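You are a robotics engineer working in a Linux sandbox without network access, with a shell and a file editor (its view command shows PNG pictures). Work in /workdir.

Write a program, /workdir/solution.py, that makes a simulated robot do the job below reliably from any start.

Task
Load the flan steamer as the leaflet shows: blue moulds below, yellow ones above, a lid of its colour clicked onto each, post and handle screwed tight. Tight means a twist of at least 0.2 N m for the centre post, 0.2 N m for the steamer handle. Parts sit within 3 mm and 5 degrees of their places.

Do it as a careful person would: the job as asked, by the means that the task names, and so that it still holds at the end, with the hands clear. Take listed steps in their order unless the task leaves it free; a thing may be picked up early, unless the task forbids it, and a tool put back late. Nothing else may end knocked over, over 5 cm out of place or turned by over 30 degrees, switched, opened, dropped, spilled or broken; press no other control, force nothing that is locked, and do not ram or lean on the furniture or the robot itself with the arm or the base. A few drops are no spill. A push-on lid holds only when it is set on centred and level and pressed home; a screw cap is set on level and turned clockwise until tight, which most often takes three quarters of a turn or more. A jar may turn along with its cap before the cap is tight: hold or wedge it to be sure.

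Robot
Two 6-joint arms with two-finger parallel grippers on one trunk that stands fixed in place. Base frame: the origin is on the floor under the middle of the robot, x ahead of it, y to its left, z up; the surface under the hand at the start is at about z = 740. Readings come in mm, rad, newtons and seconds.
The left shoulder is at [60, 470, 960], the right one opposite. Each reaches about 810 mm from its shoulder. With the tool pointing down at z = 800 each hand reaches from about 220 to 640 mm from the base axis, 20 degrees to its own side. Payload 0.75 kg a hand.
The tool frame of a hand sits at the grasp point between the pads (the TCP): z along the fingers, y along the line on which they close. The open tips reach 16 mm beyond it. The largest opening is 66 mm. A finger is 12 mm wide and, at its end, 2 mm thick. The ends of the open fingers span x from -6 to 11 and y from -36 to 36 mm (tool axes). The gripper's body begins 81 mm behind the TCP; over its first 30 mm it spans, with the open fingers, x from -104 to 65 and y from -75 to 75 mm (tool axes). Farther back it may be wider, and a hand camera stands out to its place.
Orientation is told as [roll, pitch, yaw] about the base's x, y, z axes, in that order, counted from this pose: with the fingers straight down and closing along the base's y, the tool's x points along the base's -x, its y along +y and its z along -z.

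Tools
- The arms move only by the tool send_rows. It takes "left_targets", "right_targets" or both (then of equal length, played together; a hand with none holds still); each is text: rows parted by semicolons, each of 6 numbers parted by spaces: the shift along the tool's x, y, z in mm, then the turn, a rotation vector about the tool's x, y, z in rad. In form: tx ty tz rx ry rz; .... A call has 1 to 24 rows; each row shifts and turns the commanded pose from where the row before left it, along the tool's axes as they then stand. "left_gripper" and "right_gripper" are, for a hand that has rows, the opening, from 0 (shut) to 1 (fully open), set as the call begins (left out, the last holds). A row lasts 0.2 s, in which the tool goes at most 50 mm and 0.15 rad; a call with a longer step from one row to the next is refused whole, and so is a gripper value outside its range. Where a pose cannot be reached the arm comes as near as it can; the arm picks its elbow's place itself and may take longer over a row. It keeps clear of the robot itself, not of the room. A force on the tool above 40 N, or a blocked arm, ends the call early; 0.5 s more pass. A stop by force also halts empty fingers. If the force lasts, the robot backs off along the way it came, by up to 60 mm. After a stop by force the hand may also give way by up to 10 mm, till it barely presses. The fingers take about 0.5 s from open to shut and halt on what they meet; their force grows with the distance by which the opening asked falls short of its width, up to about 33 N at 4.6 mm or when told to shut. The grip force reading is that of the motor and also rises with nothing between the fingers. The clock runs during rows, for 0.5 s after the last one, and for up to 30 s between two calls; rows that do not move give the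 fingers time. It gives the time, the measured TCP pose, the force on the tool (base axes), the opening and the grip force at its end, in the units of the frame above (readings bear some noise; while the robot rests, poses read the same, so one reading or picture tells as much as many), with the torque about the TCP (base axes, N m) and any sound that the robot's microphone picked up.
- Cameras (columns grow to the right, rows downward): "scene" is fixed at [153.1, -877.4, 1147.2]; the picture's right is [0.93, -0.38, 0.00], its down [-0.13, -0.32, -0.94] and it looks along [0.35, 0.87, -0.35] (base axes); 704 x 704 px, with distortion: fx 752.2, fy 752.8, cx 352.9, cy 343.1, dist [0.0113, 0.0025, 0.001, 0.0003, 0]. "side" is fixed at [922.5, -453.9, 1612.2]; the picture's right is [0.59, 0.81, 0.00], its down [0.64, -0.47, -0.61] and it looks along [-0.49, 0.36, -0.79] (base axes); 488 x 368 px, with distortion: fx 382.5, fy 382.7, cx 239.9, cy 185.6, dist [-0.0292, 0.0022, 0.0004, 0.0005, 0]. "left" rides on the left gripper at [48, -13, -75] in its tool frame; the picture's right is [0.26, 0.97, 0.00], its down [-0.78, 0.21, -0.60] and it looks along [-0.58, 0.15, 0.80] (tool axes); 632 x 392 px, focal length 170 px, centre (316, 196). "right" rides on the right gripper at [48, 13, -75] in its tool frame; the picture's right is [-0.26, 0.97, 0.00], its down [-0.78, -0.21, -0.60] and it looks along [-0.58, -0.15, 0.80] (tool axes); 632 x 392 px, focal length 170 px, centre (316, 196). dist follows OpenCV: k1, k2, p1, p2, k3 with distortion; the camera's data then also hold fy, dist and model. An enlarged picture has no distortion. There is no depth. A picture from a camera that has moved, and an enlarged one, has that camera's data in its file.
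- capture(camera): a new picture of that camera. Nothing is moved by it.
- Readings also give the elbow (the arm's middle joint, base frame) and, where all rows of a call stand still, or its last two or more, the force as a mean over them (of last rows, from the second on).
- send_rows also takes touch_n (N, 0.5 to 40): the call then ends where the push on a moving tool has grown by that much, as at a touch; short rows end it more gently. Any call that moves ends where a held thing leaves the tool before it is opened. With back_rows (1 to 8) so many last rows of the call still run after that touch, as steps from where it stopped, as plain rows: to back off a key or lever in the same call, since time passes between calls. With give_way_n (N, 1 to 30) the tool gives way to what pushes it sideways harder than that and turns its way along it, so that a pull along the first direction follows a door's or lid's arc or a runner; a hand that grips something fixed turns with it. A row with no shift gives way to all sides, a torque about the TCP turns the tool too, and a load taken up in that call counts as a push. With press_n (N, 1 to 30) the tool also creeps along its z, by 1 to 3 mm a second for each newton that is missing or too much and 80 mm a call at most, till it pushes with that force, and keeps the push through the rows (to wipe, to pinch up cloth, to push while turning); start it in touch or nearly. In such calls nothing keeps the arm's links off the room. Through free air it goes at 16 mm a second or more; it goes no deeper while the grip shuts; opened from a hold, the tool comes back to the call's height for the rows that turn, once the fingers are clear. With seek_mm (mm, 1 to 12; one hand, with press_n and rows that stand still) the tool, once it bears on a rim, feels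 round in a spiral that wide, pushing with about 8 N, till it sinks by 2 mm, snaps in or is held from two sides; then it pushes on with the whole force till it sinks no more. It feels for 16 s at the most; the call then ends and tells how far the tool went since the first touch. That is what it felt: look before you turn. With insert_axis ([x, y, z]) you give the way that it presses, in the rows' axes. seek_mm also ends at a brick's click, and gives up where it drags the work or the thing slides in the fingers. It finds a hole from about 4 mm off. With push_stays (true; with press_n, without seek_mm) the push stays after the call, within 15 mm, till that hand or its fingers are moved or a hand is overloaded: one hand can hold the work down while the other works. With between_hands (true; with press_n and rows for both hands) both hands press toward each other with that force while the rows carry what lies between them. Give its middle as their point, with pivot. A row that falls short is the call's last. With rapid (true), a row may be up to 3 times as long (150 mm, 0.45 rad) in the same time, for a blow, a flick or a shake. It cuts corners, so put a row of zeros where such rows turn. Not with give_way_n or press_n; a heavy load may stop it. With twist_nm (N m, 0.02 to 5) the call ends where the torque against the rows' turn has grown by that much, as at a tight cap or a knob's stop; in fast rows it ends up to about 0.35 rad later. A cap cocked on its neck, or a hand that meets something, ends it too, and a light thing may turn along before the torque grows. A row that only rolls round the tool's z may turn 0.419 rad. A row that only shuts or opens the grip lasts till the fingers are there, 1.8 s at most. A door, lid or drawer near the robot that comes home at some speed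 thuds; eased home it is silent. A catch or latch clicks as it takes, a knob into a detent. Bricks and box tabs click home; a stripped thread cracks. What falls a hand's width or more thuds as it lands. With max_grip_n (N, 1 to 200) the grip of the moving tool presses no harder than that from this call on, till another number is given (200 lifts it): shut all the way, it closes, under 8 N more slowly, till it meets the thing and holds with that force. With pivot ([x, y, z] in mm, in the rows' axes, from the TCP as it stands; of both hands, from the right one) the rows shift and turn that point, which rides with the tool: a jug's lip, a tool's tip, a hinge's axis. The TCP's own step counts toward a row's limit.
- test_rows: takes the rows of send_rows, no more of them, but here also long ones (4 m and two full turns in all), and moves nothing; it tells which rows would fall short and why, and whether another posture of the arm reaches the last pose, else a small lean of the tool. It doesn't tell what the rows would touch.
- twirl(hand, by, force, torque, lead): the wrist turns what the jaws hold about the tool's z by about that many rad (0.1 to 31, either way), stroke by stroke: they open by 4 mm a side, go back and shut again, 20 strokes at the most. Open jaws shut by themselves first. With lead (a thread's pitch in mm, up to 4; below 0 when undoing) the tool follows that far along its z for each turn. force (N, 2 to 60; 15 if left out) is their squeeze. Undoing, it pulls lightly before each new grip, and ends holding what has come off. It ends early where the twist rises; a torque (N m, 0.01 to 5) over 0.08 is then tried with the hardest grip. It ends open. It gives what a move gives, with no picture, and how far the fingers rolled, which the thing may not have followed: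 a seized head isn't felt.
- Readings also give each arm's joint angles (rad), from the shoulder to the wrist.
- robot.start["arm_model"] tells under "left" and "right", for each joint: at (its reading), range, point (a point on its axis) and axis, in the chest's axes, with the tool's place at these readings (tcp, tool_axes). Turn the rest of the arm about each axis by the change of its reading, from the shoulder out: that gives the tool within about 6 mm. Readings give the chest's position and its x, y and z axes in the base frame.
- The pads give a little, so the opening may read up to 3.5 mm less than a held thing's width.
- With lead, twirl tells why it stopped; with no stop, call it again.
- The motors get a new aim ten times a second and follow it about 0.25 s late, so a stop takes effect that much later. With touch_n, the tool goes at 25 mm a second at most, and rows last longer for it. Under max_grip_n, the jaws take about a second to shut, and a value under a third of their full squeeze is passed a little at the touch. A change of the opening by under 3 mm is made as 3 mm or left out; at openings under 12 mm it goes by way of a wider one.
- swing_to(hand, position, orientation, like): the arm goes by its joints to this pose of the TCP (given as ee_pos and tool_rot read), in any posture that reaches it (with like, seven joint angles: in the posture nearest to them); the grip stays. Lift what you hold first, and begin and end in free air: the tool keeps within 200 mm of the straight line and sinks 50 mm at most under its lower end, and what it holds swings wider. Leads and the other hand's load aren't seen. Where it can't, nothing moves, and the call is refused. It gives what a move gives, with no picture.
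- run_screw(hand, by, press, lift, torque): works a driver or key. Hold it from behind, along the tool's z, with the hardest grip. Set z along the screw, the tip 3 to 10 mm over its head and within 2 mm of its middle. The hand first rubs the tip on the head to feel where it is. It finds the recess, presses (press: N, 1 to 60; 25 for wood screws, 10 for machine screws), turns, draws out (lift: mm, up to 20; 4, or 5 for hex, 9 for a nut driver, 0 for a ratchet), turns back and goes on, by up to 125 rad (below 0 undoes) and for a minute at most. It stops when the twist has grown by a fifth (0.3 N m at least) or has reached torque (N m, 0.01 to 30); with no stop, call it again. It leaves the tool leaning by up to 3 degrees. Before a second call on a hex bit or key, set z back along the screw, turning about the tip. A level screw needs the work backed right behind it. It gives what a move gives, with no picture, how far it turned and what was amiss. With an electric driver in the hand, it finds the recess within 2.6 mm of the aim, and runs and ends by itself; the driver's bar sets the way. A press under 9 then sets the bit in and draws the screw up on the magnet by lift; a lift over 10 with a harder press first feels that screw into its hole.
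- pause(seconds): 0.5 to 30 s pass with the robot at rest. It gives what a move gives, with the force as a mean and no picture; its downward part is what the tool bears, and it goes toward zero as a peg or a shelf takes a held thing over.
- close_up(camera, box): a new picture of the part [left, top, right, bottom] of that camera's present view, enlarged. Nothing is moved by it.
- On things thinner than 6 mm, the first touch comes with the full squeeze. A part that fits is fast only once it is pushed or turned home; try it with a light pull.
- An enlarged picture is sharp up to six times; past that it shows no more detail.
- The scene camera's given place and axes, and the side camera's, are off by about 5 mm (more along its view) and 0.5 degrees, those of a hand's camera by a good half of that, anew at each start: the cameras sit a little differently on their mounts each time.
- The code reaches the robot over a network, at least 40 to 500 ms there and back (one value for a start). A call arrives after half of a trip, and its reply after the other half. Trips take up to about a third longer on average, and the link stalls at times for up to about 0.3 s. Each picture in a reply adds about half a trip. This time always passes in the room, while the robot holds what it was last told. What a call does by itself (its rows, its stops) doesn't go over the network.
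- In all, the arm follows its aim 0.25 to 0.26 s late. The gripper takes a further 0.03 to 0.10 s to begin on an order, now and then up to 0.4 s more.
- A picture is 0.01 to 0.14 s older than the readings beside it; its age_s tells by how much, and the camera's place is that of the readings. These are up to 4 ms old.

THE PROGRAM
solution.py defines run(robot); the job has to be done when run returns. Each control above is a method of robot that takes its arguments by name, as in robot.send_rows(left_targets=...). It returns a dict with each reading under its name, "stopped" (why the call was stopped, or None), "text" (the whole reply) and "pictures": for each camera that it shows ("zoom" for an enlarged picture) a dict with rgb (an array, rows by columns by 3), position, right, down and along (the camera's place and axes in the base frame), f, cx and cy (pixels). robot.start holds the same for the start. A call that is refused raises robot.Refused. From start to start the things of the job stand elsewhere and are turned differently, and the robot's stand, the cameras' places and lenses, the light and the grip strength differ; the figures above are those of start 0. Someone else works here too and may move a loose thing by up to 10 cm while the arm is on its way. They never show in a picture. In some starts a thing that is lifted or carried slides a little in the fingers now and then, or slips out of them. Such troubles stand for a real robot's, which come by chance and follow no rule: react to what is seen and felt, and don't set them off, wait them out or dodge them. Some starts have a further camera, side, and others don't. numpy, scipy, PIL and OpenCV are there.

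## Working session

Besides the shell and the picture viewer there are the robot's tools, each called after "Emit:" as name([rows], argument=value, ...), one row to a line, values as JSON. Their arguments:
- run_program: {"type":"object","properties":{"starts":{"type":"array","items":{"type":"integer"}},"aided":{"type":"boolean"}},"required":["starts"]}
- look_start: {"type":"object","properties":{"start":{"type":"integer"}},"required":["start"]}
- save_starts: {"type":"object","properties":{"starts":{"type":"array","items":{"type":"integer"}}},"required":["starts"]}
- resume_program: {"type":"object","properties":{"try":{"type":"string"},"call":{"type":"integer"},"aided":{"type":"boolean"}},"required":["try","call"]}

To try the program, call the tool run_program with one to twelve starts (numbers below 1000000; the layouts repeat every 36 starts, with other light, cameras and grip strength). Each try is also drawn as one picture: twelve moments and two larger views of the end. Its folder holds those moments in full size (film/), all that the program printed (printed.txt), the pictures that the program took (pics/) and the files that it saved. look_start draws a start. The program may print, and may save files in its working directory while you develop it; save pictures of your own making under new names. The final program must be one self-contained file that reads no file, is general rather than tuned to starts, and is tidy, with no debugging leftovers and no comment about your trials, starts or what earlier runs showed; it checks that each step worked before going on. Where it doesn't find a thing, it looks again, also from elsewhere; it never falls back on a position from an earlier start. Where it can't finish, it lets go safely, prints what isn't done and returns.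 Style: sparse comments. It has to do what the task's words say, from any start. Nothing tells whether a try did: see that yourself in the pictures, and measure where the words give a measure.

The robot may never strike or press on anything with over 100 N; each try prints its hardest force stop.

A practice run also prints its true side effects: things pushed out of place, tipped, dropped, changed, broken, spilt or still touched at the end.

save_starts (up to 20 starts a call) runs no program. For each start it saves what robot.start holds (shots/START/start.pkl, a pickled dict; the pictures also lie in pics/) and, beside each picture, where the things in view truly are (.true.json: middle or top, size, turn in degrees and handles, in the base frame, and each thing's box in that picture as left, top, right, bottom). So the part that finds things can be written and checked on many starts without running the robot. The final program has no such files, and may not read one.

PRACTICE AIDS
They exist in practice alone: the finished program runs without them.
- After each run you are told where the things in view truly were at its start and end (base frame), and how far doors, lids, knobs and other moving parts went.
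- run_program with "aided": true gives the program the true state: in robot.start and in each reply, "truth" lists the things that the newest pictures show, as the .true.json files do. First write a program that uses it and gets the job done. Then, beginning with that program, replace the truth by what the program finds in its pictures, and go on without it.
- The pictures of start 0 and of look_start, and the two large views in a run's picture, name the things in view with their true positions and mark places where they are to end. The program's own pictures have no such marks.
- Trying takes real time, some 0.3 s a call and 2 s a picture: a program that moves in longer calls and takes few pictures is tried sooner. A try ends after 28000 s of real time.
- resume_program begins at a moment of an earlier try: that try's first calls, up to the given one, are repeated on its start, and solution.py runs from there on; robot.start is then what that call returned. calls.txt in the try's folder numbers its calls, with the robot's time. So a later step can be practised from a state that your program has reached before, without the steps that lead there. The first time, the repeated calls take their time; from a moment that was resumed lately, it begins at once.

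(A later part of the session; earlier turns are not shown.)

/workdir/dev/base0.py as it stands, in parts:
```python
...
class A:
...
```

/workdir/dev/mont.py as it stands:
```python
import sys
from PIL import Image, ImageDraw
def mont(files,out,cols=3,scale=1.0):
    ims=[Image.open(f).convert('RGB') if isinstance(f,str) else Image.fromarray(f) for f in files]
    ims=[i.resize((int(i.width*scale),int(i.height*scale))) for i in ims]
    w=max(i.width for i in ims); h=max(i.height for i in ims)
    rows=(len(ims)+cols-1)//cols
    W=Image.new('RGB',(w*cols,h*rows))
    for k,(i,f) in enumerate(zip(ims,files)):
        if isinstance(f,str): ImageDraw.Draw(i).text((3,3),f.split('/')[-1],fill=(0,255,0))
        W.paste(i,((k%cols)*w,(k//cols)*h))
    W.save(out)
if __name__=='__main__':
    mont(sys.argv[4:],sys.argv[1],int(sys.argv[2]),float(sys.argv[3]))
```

```bash
cd /workdir/dev; cat > p1_vision.py <<'EOF'
"""Loads the flan steamer: racks, moulds, lids, centre post and handle. Lengths in mm, angles in rad."""
import cv2
import numpy as np

UP = np.array([0.0, 0.0, 1.0])
TABLE = 740.0
DEG = np.pi / 180


# ---------------------------------------------------------------- geometry

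def rot(vector):
    return cv2.Rodrigues(np.asarray(vector, float))[0]


def rotvec(R):
    skew = np.array([R[2, 1] - R[1, 2], R[0, 2] - R[2, 0], R[1, 0] - R[0, 1]]) / 2
    sine, cosine = np.linalg.norm(skew), (np.trace(R) - 1) / 2
    if sine < 1e-6:
        return skew if cosine > 0 else cv2.Rodrigues(np.ascontiguousarray(R))[0].ravel()
    return skew / sine * np.arctan2(sine, cosine)


def frame(position=(0, 0, 0), R=np.eye(3)):
    T = np.eye(4)
    T[:3, :3], T[:3, 3] = R, position
    return T


def upright(position, yaw=0.0):
    return frame(position, rot([0, 0, yaw]))


def inv(T):
    return frame(-T[:3, :3].T @ T[:3, 3], T[:3, :3].T)


def apply(T, points):
    return np.asarray(points, float) @ T[:3, :3].T + T[:3, 3]


def nudged(T, step):
    return frame(T[:3, 3] + step[:3], rot(step[3:]) @ T[:3, :3])


def difference(A, B):
    return np.r_[A[:3, 3] - B[:3, 3], rotvec(A[:3, :3] @ B[:3, :3].T)]


def raised(T, height):
    return frame(T[:3, 3] + height * UP, T[:3, :3])


def orthonormal(M):
    u, _, v = np.linalg.svd(np.asarray(M, float))
    return u @ v


def polar(radius, angle, z=0.0):
    return np.array([radius * np.cos(angle), radius * np.sin(angle), z])


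def wrap(angle, period=2 * np.pi):
    return (angle + period / 2) % period - period / 2


def yaw_of(T):
    return np.arctan2(T[1, 0] - T[0, 1], T[0, 0] + T[1, 1])


def lean_of(T):
    return np.arccos(np.clip(T[2, 2], -1, 1))


def apart(a, b):
    return float(np.hypot(a[0] - b[0], a[1] - b[1]))


# ---------------------------------------------------------------- shapes of the parts

# Look of each material: log(R/G), log(B/G), and darkness.
LOOKS = {"table": (0.33, -0.30, 0), "blue": (-0.62, 0.55, 0), "yellow": (0.22, -1.35, 0), "red": (0.95, -0.1, 0),
         "cream": (0.07, -0.12, 0), "steel": (0.04, -0.05, 0), "dark": (0.03, -0.03, -1.1),
         "cocoa": (0.32, -0.28, 0), "custard": (0.11, -0.45, 0), "mirror": (0.2, -0.2, 0)}
MATERIALS = list(LOOKS)
LOOK = np.array(list(LOOKS.values()))
MIRROR = MATERIALS.index("mirror")


class Shape:
    """Turned solids; a profile lists r, z, material, r, z, material, ..., r, z."""

    def __init__(self, *profiles):
        faces = []
        for centre, p in profiles:
            faces += [(*centre[:2], p[i], p[i + 1], p[i + 3], p[i + 4], MATERIALS.index(p[i + 2]))
                      for i in range(0, len(p) - 2, 3)]
        self.faces = np.array(faces, float)
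        circles = np.unique(np.r_[self.faces[:, [0, 1, 2, 3]], self.faces[:, [0, 1, 4, 5]]], axis=0)
        self.circles = circles[circles[:, 2] > 0]
        self.radius = (np.hypot(self.circles[:, 0], self.circles[:, 1]) + self.circles[:, 2]).max()
        self.height = self.faces[:, [3, 5]].max()

    def cast(self, eye, rays):
        """Distance to the first face that each ray meets, and its material."""
        cx, cy, r0, z0, r1, z1, material = self.faces.T
        dx, dy, dz = rays.T[:, :, None]
        ox, oy, flat = eye[0] - cx, eye[1] - cy, z0 == z1
        slope = (r1 - r0) / np.where(flat, 1, z1 - z0)
        re = r0 + slope * (eye[2] - z0)
        with np.errstate(all="ignore"):
            a = dx * dx + dy * dy - (slope * dz) ** 2
            b = ox * dx + oy * dy - re * slope * dz
            root = np.sqrt(b * b - a * (ox * ox + oy * oy - re * re))
            t = (z0 - eye[2]) / dz
            r = np.hypot(ox + t * dx, oy + t * dy)
            best = np.where(flat & (t > 0) & ((r - r0) * (r - r1) <= 0), t, np.inf)
            for t in ((-b - root) / a, (-b + root) / a):
                z = eye[2] + t * dz
                best = np.where(~flat & (t > 0) & ((z - z0) * (z - z1) <= 0) & (t < best), t, best)
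        return best.min(1), material[best.argmin(1)].astype(int)

    def contours(self, eye, spacing):
        """Points and tangents on all circles and on the outlines of all cones."""
        points, tangents = [], []
        for cx, cy, r, z in self.circles:
            a = np.linspace(0, 2 * np.pi, int(np.clip(2 * np.pi * r / spacing, 10, 130)), endpoint=False)
            points.append(np.c_[cx + r * np.cos(a), cy + r * np.sin(a), np.full(len(a), z)])
            tangents.append(np.c_[-np.sin(a), np.cos(a), 0 * a])
        for cx, cy, r0, z0, r1, z1, _ in self.faces:
            if z1 - z0 < 2 * spacing:
                continue
            cosine = (r0 + (r1 - r0) / (z1 - z0) * (eye[2] - z0)) / max(apart(eye, (cx, cy)), 1e-6)
            if abs(cosine) < 1:
                for a in np.arctan2(eye[1] - cy, eye[0] - cx) + np.arccos(cosine) * np.array([-1, 1]):
                    low, high = polar(r0, a, z0) + [cx, cy, 0], polar(r1, a, z1) + [cx, cy, 0]
                    n = int((z1 - z0) / spacing)
                    points.append(low + (np.arange(n)[:, None] + 0.5) / n * (high - low))
                    tangents.append(np.tile((high - low) / np.linalg.norm(high - low), (n, 1)))
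        return np.concatenate(points), np.concatenate(tangents)


AXIS = (0, 0)
RING_RADIUS, PLATE, HUB = 54.0, 2.0, 20.0
BOSS, POST_HEAD, STUD, MOULD_HEIGHT = 18.0, 68.0, 31.0, 45.0
RINGS = [polar(RING_RADIUS, a * DEG, PLATE) for a in (0, 120, 240)]
HOLES = [polar(r, (a + b) * DEG, PLATE) for a in (60, 180, 300)
         for r, b in ((35, 0), (52, 0), (69, 0), (69, 13), (69, -13))]
PAN = Shape((AXIS, (86, 0, "red", 97, 10, "red", 97, 25, "red", 96, 26, "red", 92.5, 26, "red", 89, 5, "cream",
                    24, 5, "mirror", 22, BOSS, "steel", 4, BOSS, "mirror", 4, 47.5, "mirror", 3, 49, "steel", 0, 49)))
RACK = Shape((AXIS, (82, 0, "mirror", 82, PLATE, "steel", 11, PLATE, "steel", 11, HUB, "steel", 0, HUB)),
             *[(c, (27.8, PLATE, "steel", 27.8, 10, "steel", 25, 10, "steel", 24.3, PLATE)) for c in RINGS],
             *[(c, (3.5, PLATE + 0.05, "dark", 0, PLATE + 0.05)) for c in HOLES])
MOULDS = {colour: Shape((AXIS, (0, 0, colour, 21.5, 0, colour, 22.7, 1.5, colour, 27.3, 42, "mirror", 28, 42, "mirror",
                                28, MOULD_HEIGHT, "steel", 26.4, MOULD_HEIGHT, filling, 25.5, 36, filling, 0, 36)))
          for colour, filling in (("blue", "cocoa"), ("yellow", "custard"))}
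LIDS = {colour: Shape((AXIS, (0, 0, colour, 31.5, 0, colour, 31.5, 5.5, colour, 30.5, 9.5, colour, 7, 11, "dark",
                              8.5, 23, "dark", 7, 25, "dark", 0, 25))) for colour in ("blue", "yellow")}
POST = Shape((AXIS, (9, 0, "mirror", 9, 51, "mirror", 15, 52.5, "mirror", 15, 67, "steel", 14.2, POST_HEAD, "steel",
                     4, POST_HEAD, "mirror", 4, 97.5, "mirror", 3, 99, "steel", 0, 99)))
HANDLE = Shape((AXIS, (9, 0, "mirror", 9, 50, "dark", 12, 50, "dark", 17.7, 57, "dark", 17.7, 70, "dark", 12.5, 76, "dark",
                       0, 78)))


# ---------------------------------------------------------------- pictures

class View:
    """One picture with its camera's pose; `hidden` are convex clouds of points that block it."""

    def __init__(self, picture, pose, hidden=()):
        self.pose, self.f = pose, picture["f"]
        self.centre = np.array([picture["cx"], picture["cy"]])
        self.rgb = cv2.GaussianBlur(np.asarray(picture["rgb"], np.float32), (0, 0), 0.6)
        log = np.log(cv2.GaussianBlur(self.rgb, (0, 0), 0.6) + 12)
        self.look = np.dstack([log[..., 0] - log[..., 1], log[..., 2] - log[..., 1], log.max(2)])
        self.size = np.array(self.rgb.shape[1::-1])
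        self.free = np.ones(self.rgb.shape[:2], np.uint8)
        for cloud in hidden:
            cv2.fillConvexPoly(self.free, cv2.convexHull(self.project(cloud).astype(np.int32)), 0)
        self.free = cv2.erode(self.free, np.ones((9, 9), np.uint8), borderValue=0)

    def project(self, points):
        local = apply(inv(self.pose), points)
        return local[:, :2] / np.maximum(local[:, 2:], 3) * self.f + self.centre

    def rays(self, uv):
        rays = np.c_[(uv - self.centre) / self.f, np.ones(len(uv))] @ self.pose[:3, :3].T
        return rays / np.linalg.norm(rays, axis=1)[:, None]

    def sees(self, points):
        uv = np.clip(self.project(points), 0, self.size - 1).round().astype(int)
        return (self.free[uv[:, 1], uv[:, 0]] > 0) & (apply(inv(self.pose), points)[:, 2] > 15)

    def scale(self, point):
        """Pixels per mm at a point."""
        return self.f / np.linalg.norm(point - self.pose[:3, 3])

    def cast(self, uv, bodies):
        rays = self.rays(uv)
        depth, material = np.full(len(uv), np.inf), np.zeros(len(uv), int)
        for shape, pose in bodies:
            eye, local = apply(inv(pose), self.pose[:3, 3]), rays @ pose[:3, :3]
            miss = np.linalg.norm(np.cross(local, [0, 0, shape.height / 2] - eye), axis=1)
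            near = np.flatnonzero(miss < np.hypot(shape.radius, shape.height / 2))
            if len(near):
                d, m = shape.cast(eye, local[near])
                material[near] = np.where(d < depth[near], m, material[near])
                depth[near] = np.minimum(d, depth[near])
        return depth, material

    def edges(self, bodies, others=()):
        """The bodies' visible edges: points, normals in the picture, and the change of look across them."""
        points, tangents, eye = [], [], self.pose[:3, 3]
        for shape, pose in bodies:
            p, t = shape.contours(apply(inv(pose), eye), max(4 / self.scale(pose[:3, 3]), 1.2))
            points.append(apply(pose, p))
            tangents.append(t @ pose[:3, :3].T)
        points, tangents = np.concatenate(points), np.concatenate(tangents)
        seen = self.sees(points)
        points, tangents = points[seen], tangents[seen]
        uv = self.project(points)
        normals = (self.project(points + 0.1 * tangents) - uv)[:, ::-1] * [1, -1]
        normals /= np.linalg.norm(normals, axis=1)[:, None] + 1e-9
        depth, material = self.cast(np.r_[uv + 0.35 * normals, uv - 0.35 * normals], [*bodies, *others])
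        depth, (outer, inner) = depth.reshape(2, -1), material.reshape(2, -1)
        change = LOOK[outer] - LOOK[inner]
        faint = np.linalg.norm(change, axis=1) < 0.3
        change[faint] = 0
        keep = (np.abs(depth.min(0) - np.linalg.norm(points - eye, axis=1)) < 2 + 4 / self.scale(bodies[0][1][:3, 3]))
        keep &= (outer != inner) & (~faint | (outer == MIRROR) | (inner == MIRROR))
        return points[keep], normals[keep], change[keep]

    def across(self, image, uv, normals, offsets):
        at = (uv[:, None] + normals[:, None] * offsets[..., None]).astype(np.float32)
        return cv2.remap(image, at[..., 0], at[..., 1], cv2.INTER_LINEAR, borderMode=cv2.BORDER_REPLICATE)

    def responses(self, uv, normals, change, reach):
        """How well the picture matches each edge at whole pixels from -reach to reach; 1 is as expected."""
        look = self.across(self.look, uv, normals, np.arange(-reach - 1.5, reach + 2))
        step = look[:, 3:] - look[:, :-3]
        strength = (change ** 2).sum(1)[:, None]
        signed = np.einsum("ntc,nc->nt", step, change) / np.maximum(strength, 1e-6)
        return np.where(strength > 0, signed, np.minimum(np.linalg.norm(step, axis=2) / 0.4, 0.99))

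    def match(self, uv, normals, change, reach):
        """Offset of the best match along each normal, nan where there is none."""
        response = self.responses(uv, normals, change, reach + 1)
        mid, t = response[:, 1:-1], np.arange(-reach, reach + 1)
        peak = (mid >= response[:, :-2]) & (mid >= response[:, 2:]) & (mid > 0.25)
        score = peak * np.sqrt(np.clip(mid, 0, 1.5)) * np.exp(-(t / reach) ** 2)
        offsets = t[score.argmax(1)][:, None] + np.arange(-2, 2.1, 0.5)
        slope = (np.diff(self.across(self.rgb, uv, normals, offsets), axis=1) ** 2).sum(2) + 1e-3
        found = (slope * (offsets[:, 1:] - 0.25)).sum(1) / slope.sum(1)
        return np.where(peak.any(1), found, np.nan)

    def jacobian(self, points, normals, centre):
        """Pixels along each normal per shift, and per turn about the centre."""
        local = apply(inv(self.pose), points)
        slope = np.c_[normals, -(normals * local[:, :2]).sum(1) / local[:, 2]] * (self.f / local[:, 2:])
        slope = slope @ self.pose[:3, :3].T
        return np.c_[slope, np.cross(points - centre, slope)]


class Fit:
    """Where a rigid group of bodies really stands in a view, starting from a guess of its pose.

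    `spread` is how far the guess may be off (mm across, mm up, rad of lean, rad of yaw); `search` widens the
    first step by so many mm, `search_yaw` by so many rad."""

    def __init__(self, view, pose, parts, others=(), spread=(5, 3, 0.03, 0.03), search=0.0, search_yaw=0.0):
        self.view, self.pose, self.parts, self.others = view, pose, parts, others
        self.share, self.count, self.information = 0.0, 0, np.zeros((6, 6))
        self.prior = np.diag(1 / np.array(spread, float)[[0, 0, 1, 2, 2, 3]] ** 2)
        if search:
            self.search(search, search_yaw)
        if search > 15 or search_yaw:
            self.search(5, min(search_yaw, 0.05))
        guess = self.pose
        for reaches in ((2.5, 1.5), (1.0, 0.6, 0.6)):
            self.refine(guess, reaches)

    def edges(self):
        return self.view.edges([(shape, self.pose @ place) for shape, place in self.parts], self.others)

    def search(self, span, turn):
        points, normals, change = self.edges()
        if len(points) < 12:
            return
        some = np.unique(np.linspace(0, len(points) - 1, 260).astype(int))
        points, normals, change = points[some], normals[some], change[some]
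        view, centre = self.view, self.pose[:3, 3]
        step = max(span / 16, 1.2 / view.scale(centre), 0.7)
        ticks = np.arange(-round(span / step), round(span / step) + 1) * step
        shifts = np.array([(x, y, 0) for x in ticks for y in ticks if np.hypot(x, y) <= span + step / 2])
        width = max(1.5, 0.75 * step * view.scale(centre))
        look = cv2.GaussianBlur(view.look, (0, 0), width / 2) if width > 1.6 else view.look
        strength, best = (change ** 2).sum(1), (-np.inf, None)
        for yaw in np.linspace(-turn, turn, 2 * int(np.ceil(turn / 0.035)) + 1):
            R = rot(self.pose[:3, 2] * yaw)
            moved = ((points - centre) @ R.T + centre + shifts[:, None]).reshape(-1, 3)
            uv = view.project(moved).reshape(len(shifts), -1, 2)
            a, b = (cv2.remap(look, (uv + s * width * normals).astype(np.float32), None, cv2.INTER_LINEAR,
                              borderMode=cv2.BORDER_REPLICATE) for s in (1, -1))
            signed = np.clip(np.einsum("snc,nc->sn", a - b, change) / np.maximum(strength, 1e-6), -0.3, 0.8)
            score = np.where(strength > 0, signed, np.minimum(np.linalg.norm(a - b, axis=2), 0.3))
            score = (score * view.sees(moved).reshape(len(shifts), -1)).sum(1)
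            if score.max() > best[0]:
                best = score.max(), frame(centre + shifts[score.argmax()], R @ self.pose[:3, :3])
        self.pose = best[1]

    def refine(self, guess, reaches):
        points, normals, change = self.edges()
        self.share, self.count = 0.0, len(points)
        if self.count < 12:
            return
        view, local = self.view, apply(inv(self.pose), points)
        scale = view.scale(points.mean(0))
        weight = np.where(change.any(1), 1, 0.4) * min(1, 40 / self.count) / 0.35 ** 2
        for reach in reaches:
            reach = int(np.clip(np.ceil(reach * scale), 2, 14))
            uv = view.project(apply(self.pose, local))
            offsets = view.match(uv, normals, change, reach)
            found = ~np.isnan(offsets)
            targets = uv + np.nan_to_num(offsets)[:, None] * normals
            for softness in (reach / 2, reach / 3, max(reach / 5, 0.5)):
                points = apply(self.pose, local)
                error = ((targets - view.project(points)) * normals).sum(1)
                J = view.jacobian(points, normals, self.pose[:3, 3])
                w = weight * found / (1 + (error / softness) ** 2) ** 2
                self.information = J.T * w @ J
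                step = np.linalg.solve(self.information + self.prior,
                                       J.T @ (w * error) - self.prior @ difference(self.pose, guess))
                self.pose = nudged(self.pose, step)
        self.share = float(np.average(found & (np.abs(error) < max(1.0, 0.3 * scale)), weights=weight))

    def doubt(self):
        """Standard deviation across, from the picture and the guess together."""
        return float(np.sqrt(np.linalg.eigvalsh(np.linalg.inv(self.information + self.prior)[:2, :2]).max()))

    def good(self, share=0.55, count=25):
        return self.share >= share and self.count >= count


def alone(shape):
    return [(shape, np.eye(4))]

EOF
cat > dbg.py <<'EOF'
def overlay(fit, text='', im=None):
    v=fit.view
    if im is None:
        im=np.clip(v.rgb*1.15,0,255).astype(np.uint8)
        im[(v.free==0)&(np.indices(v.free.shape).sum(0)%6==0)]=(90,0,90)
    P,N,C=fit.edges()
    if len(P):
        uv=v.project(P); off=v.match(uv,N,C,3); sc=v.scale(P.mean(0))
        for (x,y),o,c in zip(uv,off,C):
            col=(255,0,0) if np.isnan(o) or abs(o)>max(1,0.3*sc) else (0,255,0) if c.any() else (0,255,255)
            cv2.rectangle(im,(int(x),int(y)),(int(x)+1,int(y)+1),col,-1)
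    if text is not None:
        cv2.putText(im,'%s sh %.2f n %d d %.2f'%(text,fit.share,fit.count,fit.doubt()),(4,im.shape[0]-6),0,0.45,(255,255,0))
    return im
EOF
cat > t1.py <<'EOF'
exec(open('p1_vision.py').read()); exec(open('dbg.py').read())
import pickle,time
from mont import mont
np.set_printoptions(linewidth=200,suppress=True,precision=2)
def load(f): return pickle.load(open(f,'rb'))
def camT(p): return frame(p['position'],orthonormal(np.c_[p['right'],p['down'],p['along']]))
def handview(f,err=(3.5,-1.6,-1.2)):
    p=load(f); T=camT(p); c=T[:3,3]+T[:3,:3]@[0,-5,90]; R=rot(np.array(err)*DEG)
    return View(p,frame(c+[7,-2,-7],R)@frame(-c)@T)
def sceneview(n):
    p=load(f'../runs/002_start0/{n}.pkl'); T=camT(p); T[:3,3]+=[1.7,-4.6,0.4]; return View(p,T)
H=lambda n,r='004': handview(f'../runs/{r}_start0/{n}.pkl')
CASES=[('pan',sceneview('z_pan'),PAN,(440,80,740),0),('mould',sceneview('z_mould'),MOULDS['yellow'],(300,-240,740),0),('lid',sceneview('z_lid'),LIDS['blue'],(316,-363,740),0),
 ('post',sceneview('z_post'),POST,(626,94,754),0),('handle',sceneview('z_post'),HANDLE,(614,12,754),0),('rack',sceneview('z_rack'),RACK,(512,-170,740),85*DEG),
 ('pan',H('pan_hi_z0'),PAN,(440,80,740),0),('pan',H('pan_t'),PAN,(440,80,740),0),('mould',H('mould_z0'),MOULDS['blue'],(306,184,740),0),('mould',H('mould_t_z0'),MOULDS['blue'],(306,184,740),0),
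 ('lid',H('lid_z0'),LIDS['yellow'],(462,497,740),0),('lid',H('lid_t_z0'),LIDS['yellow'],(462,497,740),0),('rack',H('rack_mid_z0'),RACK,(510,324,740),0),('post',H('post_z0'),POST,(626,94,754),0),('handle',H('post_z0'),HANDLE,(614,12,754),0)]
if __name__=='__main__':
    ims=[]
    for n,v,sh,p,y in CASES:
        t=time.time(); sc=v.f>1000
        f=Fit(v,upright(p,y),alone(sh),spread=(10,0.3 if sc else 5,0.002 if sc else 0.04,0.03),search=25); dt=time.time()-t
        print(n,f.pose[:3,3],rotvec(f.pose[:3,:3])/DEG,round(f.share,2),f.count,round(dt,2)); ims.append(overlay(f,n))
    mont([cv2.resize(i,(632,632)) for i in ims[:6]],'/tmp/a.png',3); mont(ims[6:],'/tmp/b.png',3)
EOF
python3 t1.py
```

```text
pan [438.26  73.05 739.89] [-0.16  0.05 -0.6 ] 0.27 458 0.08
mould [ 300.67 -243.46  739.88] [ 0.02 -0.09  4.22] 0.59 445 0.07
lid [ 316.37 -365.94  739.96] [-0.3   0.12 -5.76] 0.6 214 0.06
post [624.58  91.74 753.94] [-0.01 -0.01 -0.  ] 0.73 308 0.06
handle [614.59  14.02 754.17] [-0.05 -0.05 -0.03] 0.56 225 0.05
rack [ 511.58 -170.54  740.17] [-0.   -0.13 84.89] 0.57 513 0.08
pan [437.15  85.14 738.65] [-0.84 -1.12 -0.  ] 0.37 252 0.05
pan [439.54  93.09 737.54] [-0.54 -0.6  -0.04] 0.34 309 0.05
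mould [304.9  189.82 740.31] [ 1.52  1.1  -0.  ] 0.97 230 0.05
mould [310.27 195.35 738.12] [-0.18 -2.54  0.03] 0.6 223 0.05
lid [464.61 494.11 738.05] [ 0.14 -0.92  0.01] 0.88 172 0.04
lid [462.93 501.44 735.1 ] [ 1.09 -0.61 -0.04] 0.94 193 0.04
rack [509.38 324.21 740.53] [-0.16 -0.39  0.95] 0.61 231 0.06
post [626.54 105.82 749.86] [1.36 1.1  0.  ] 0.44 134 0.04
handle [617.53  25.26 745.79] [ 1.06  0.29 -0.01] 0.67 87 0.03
```

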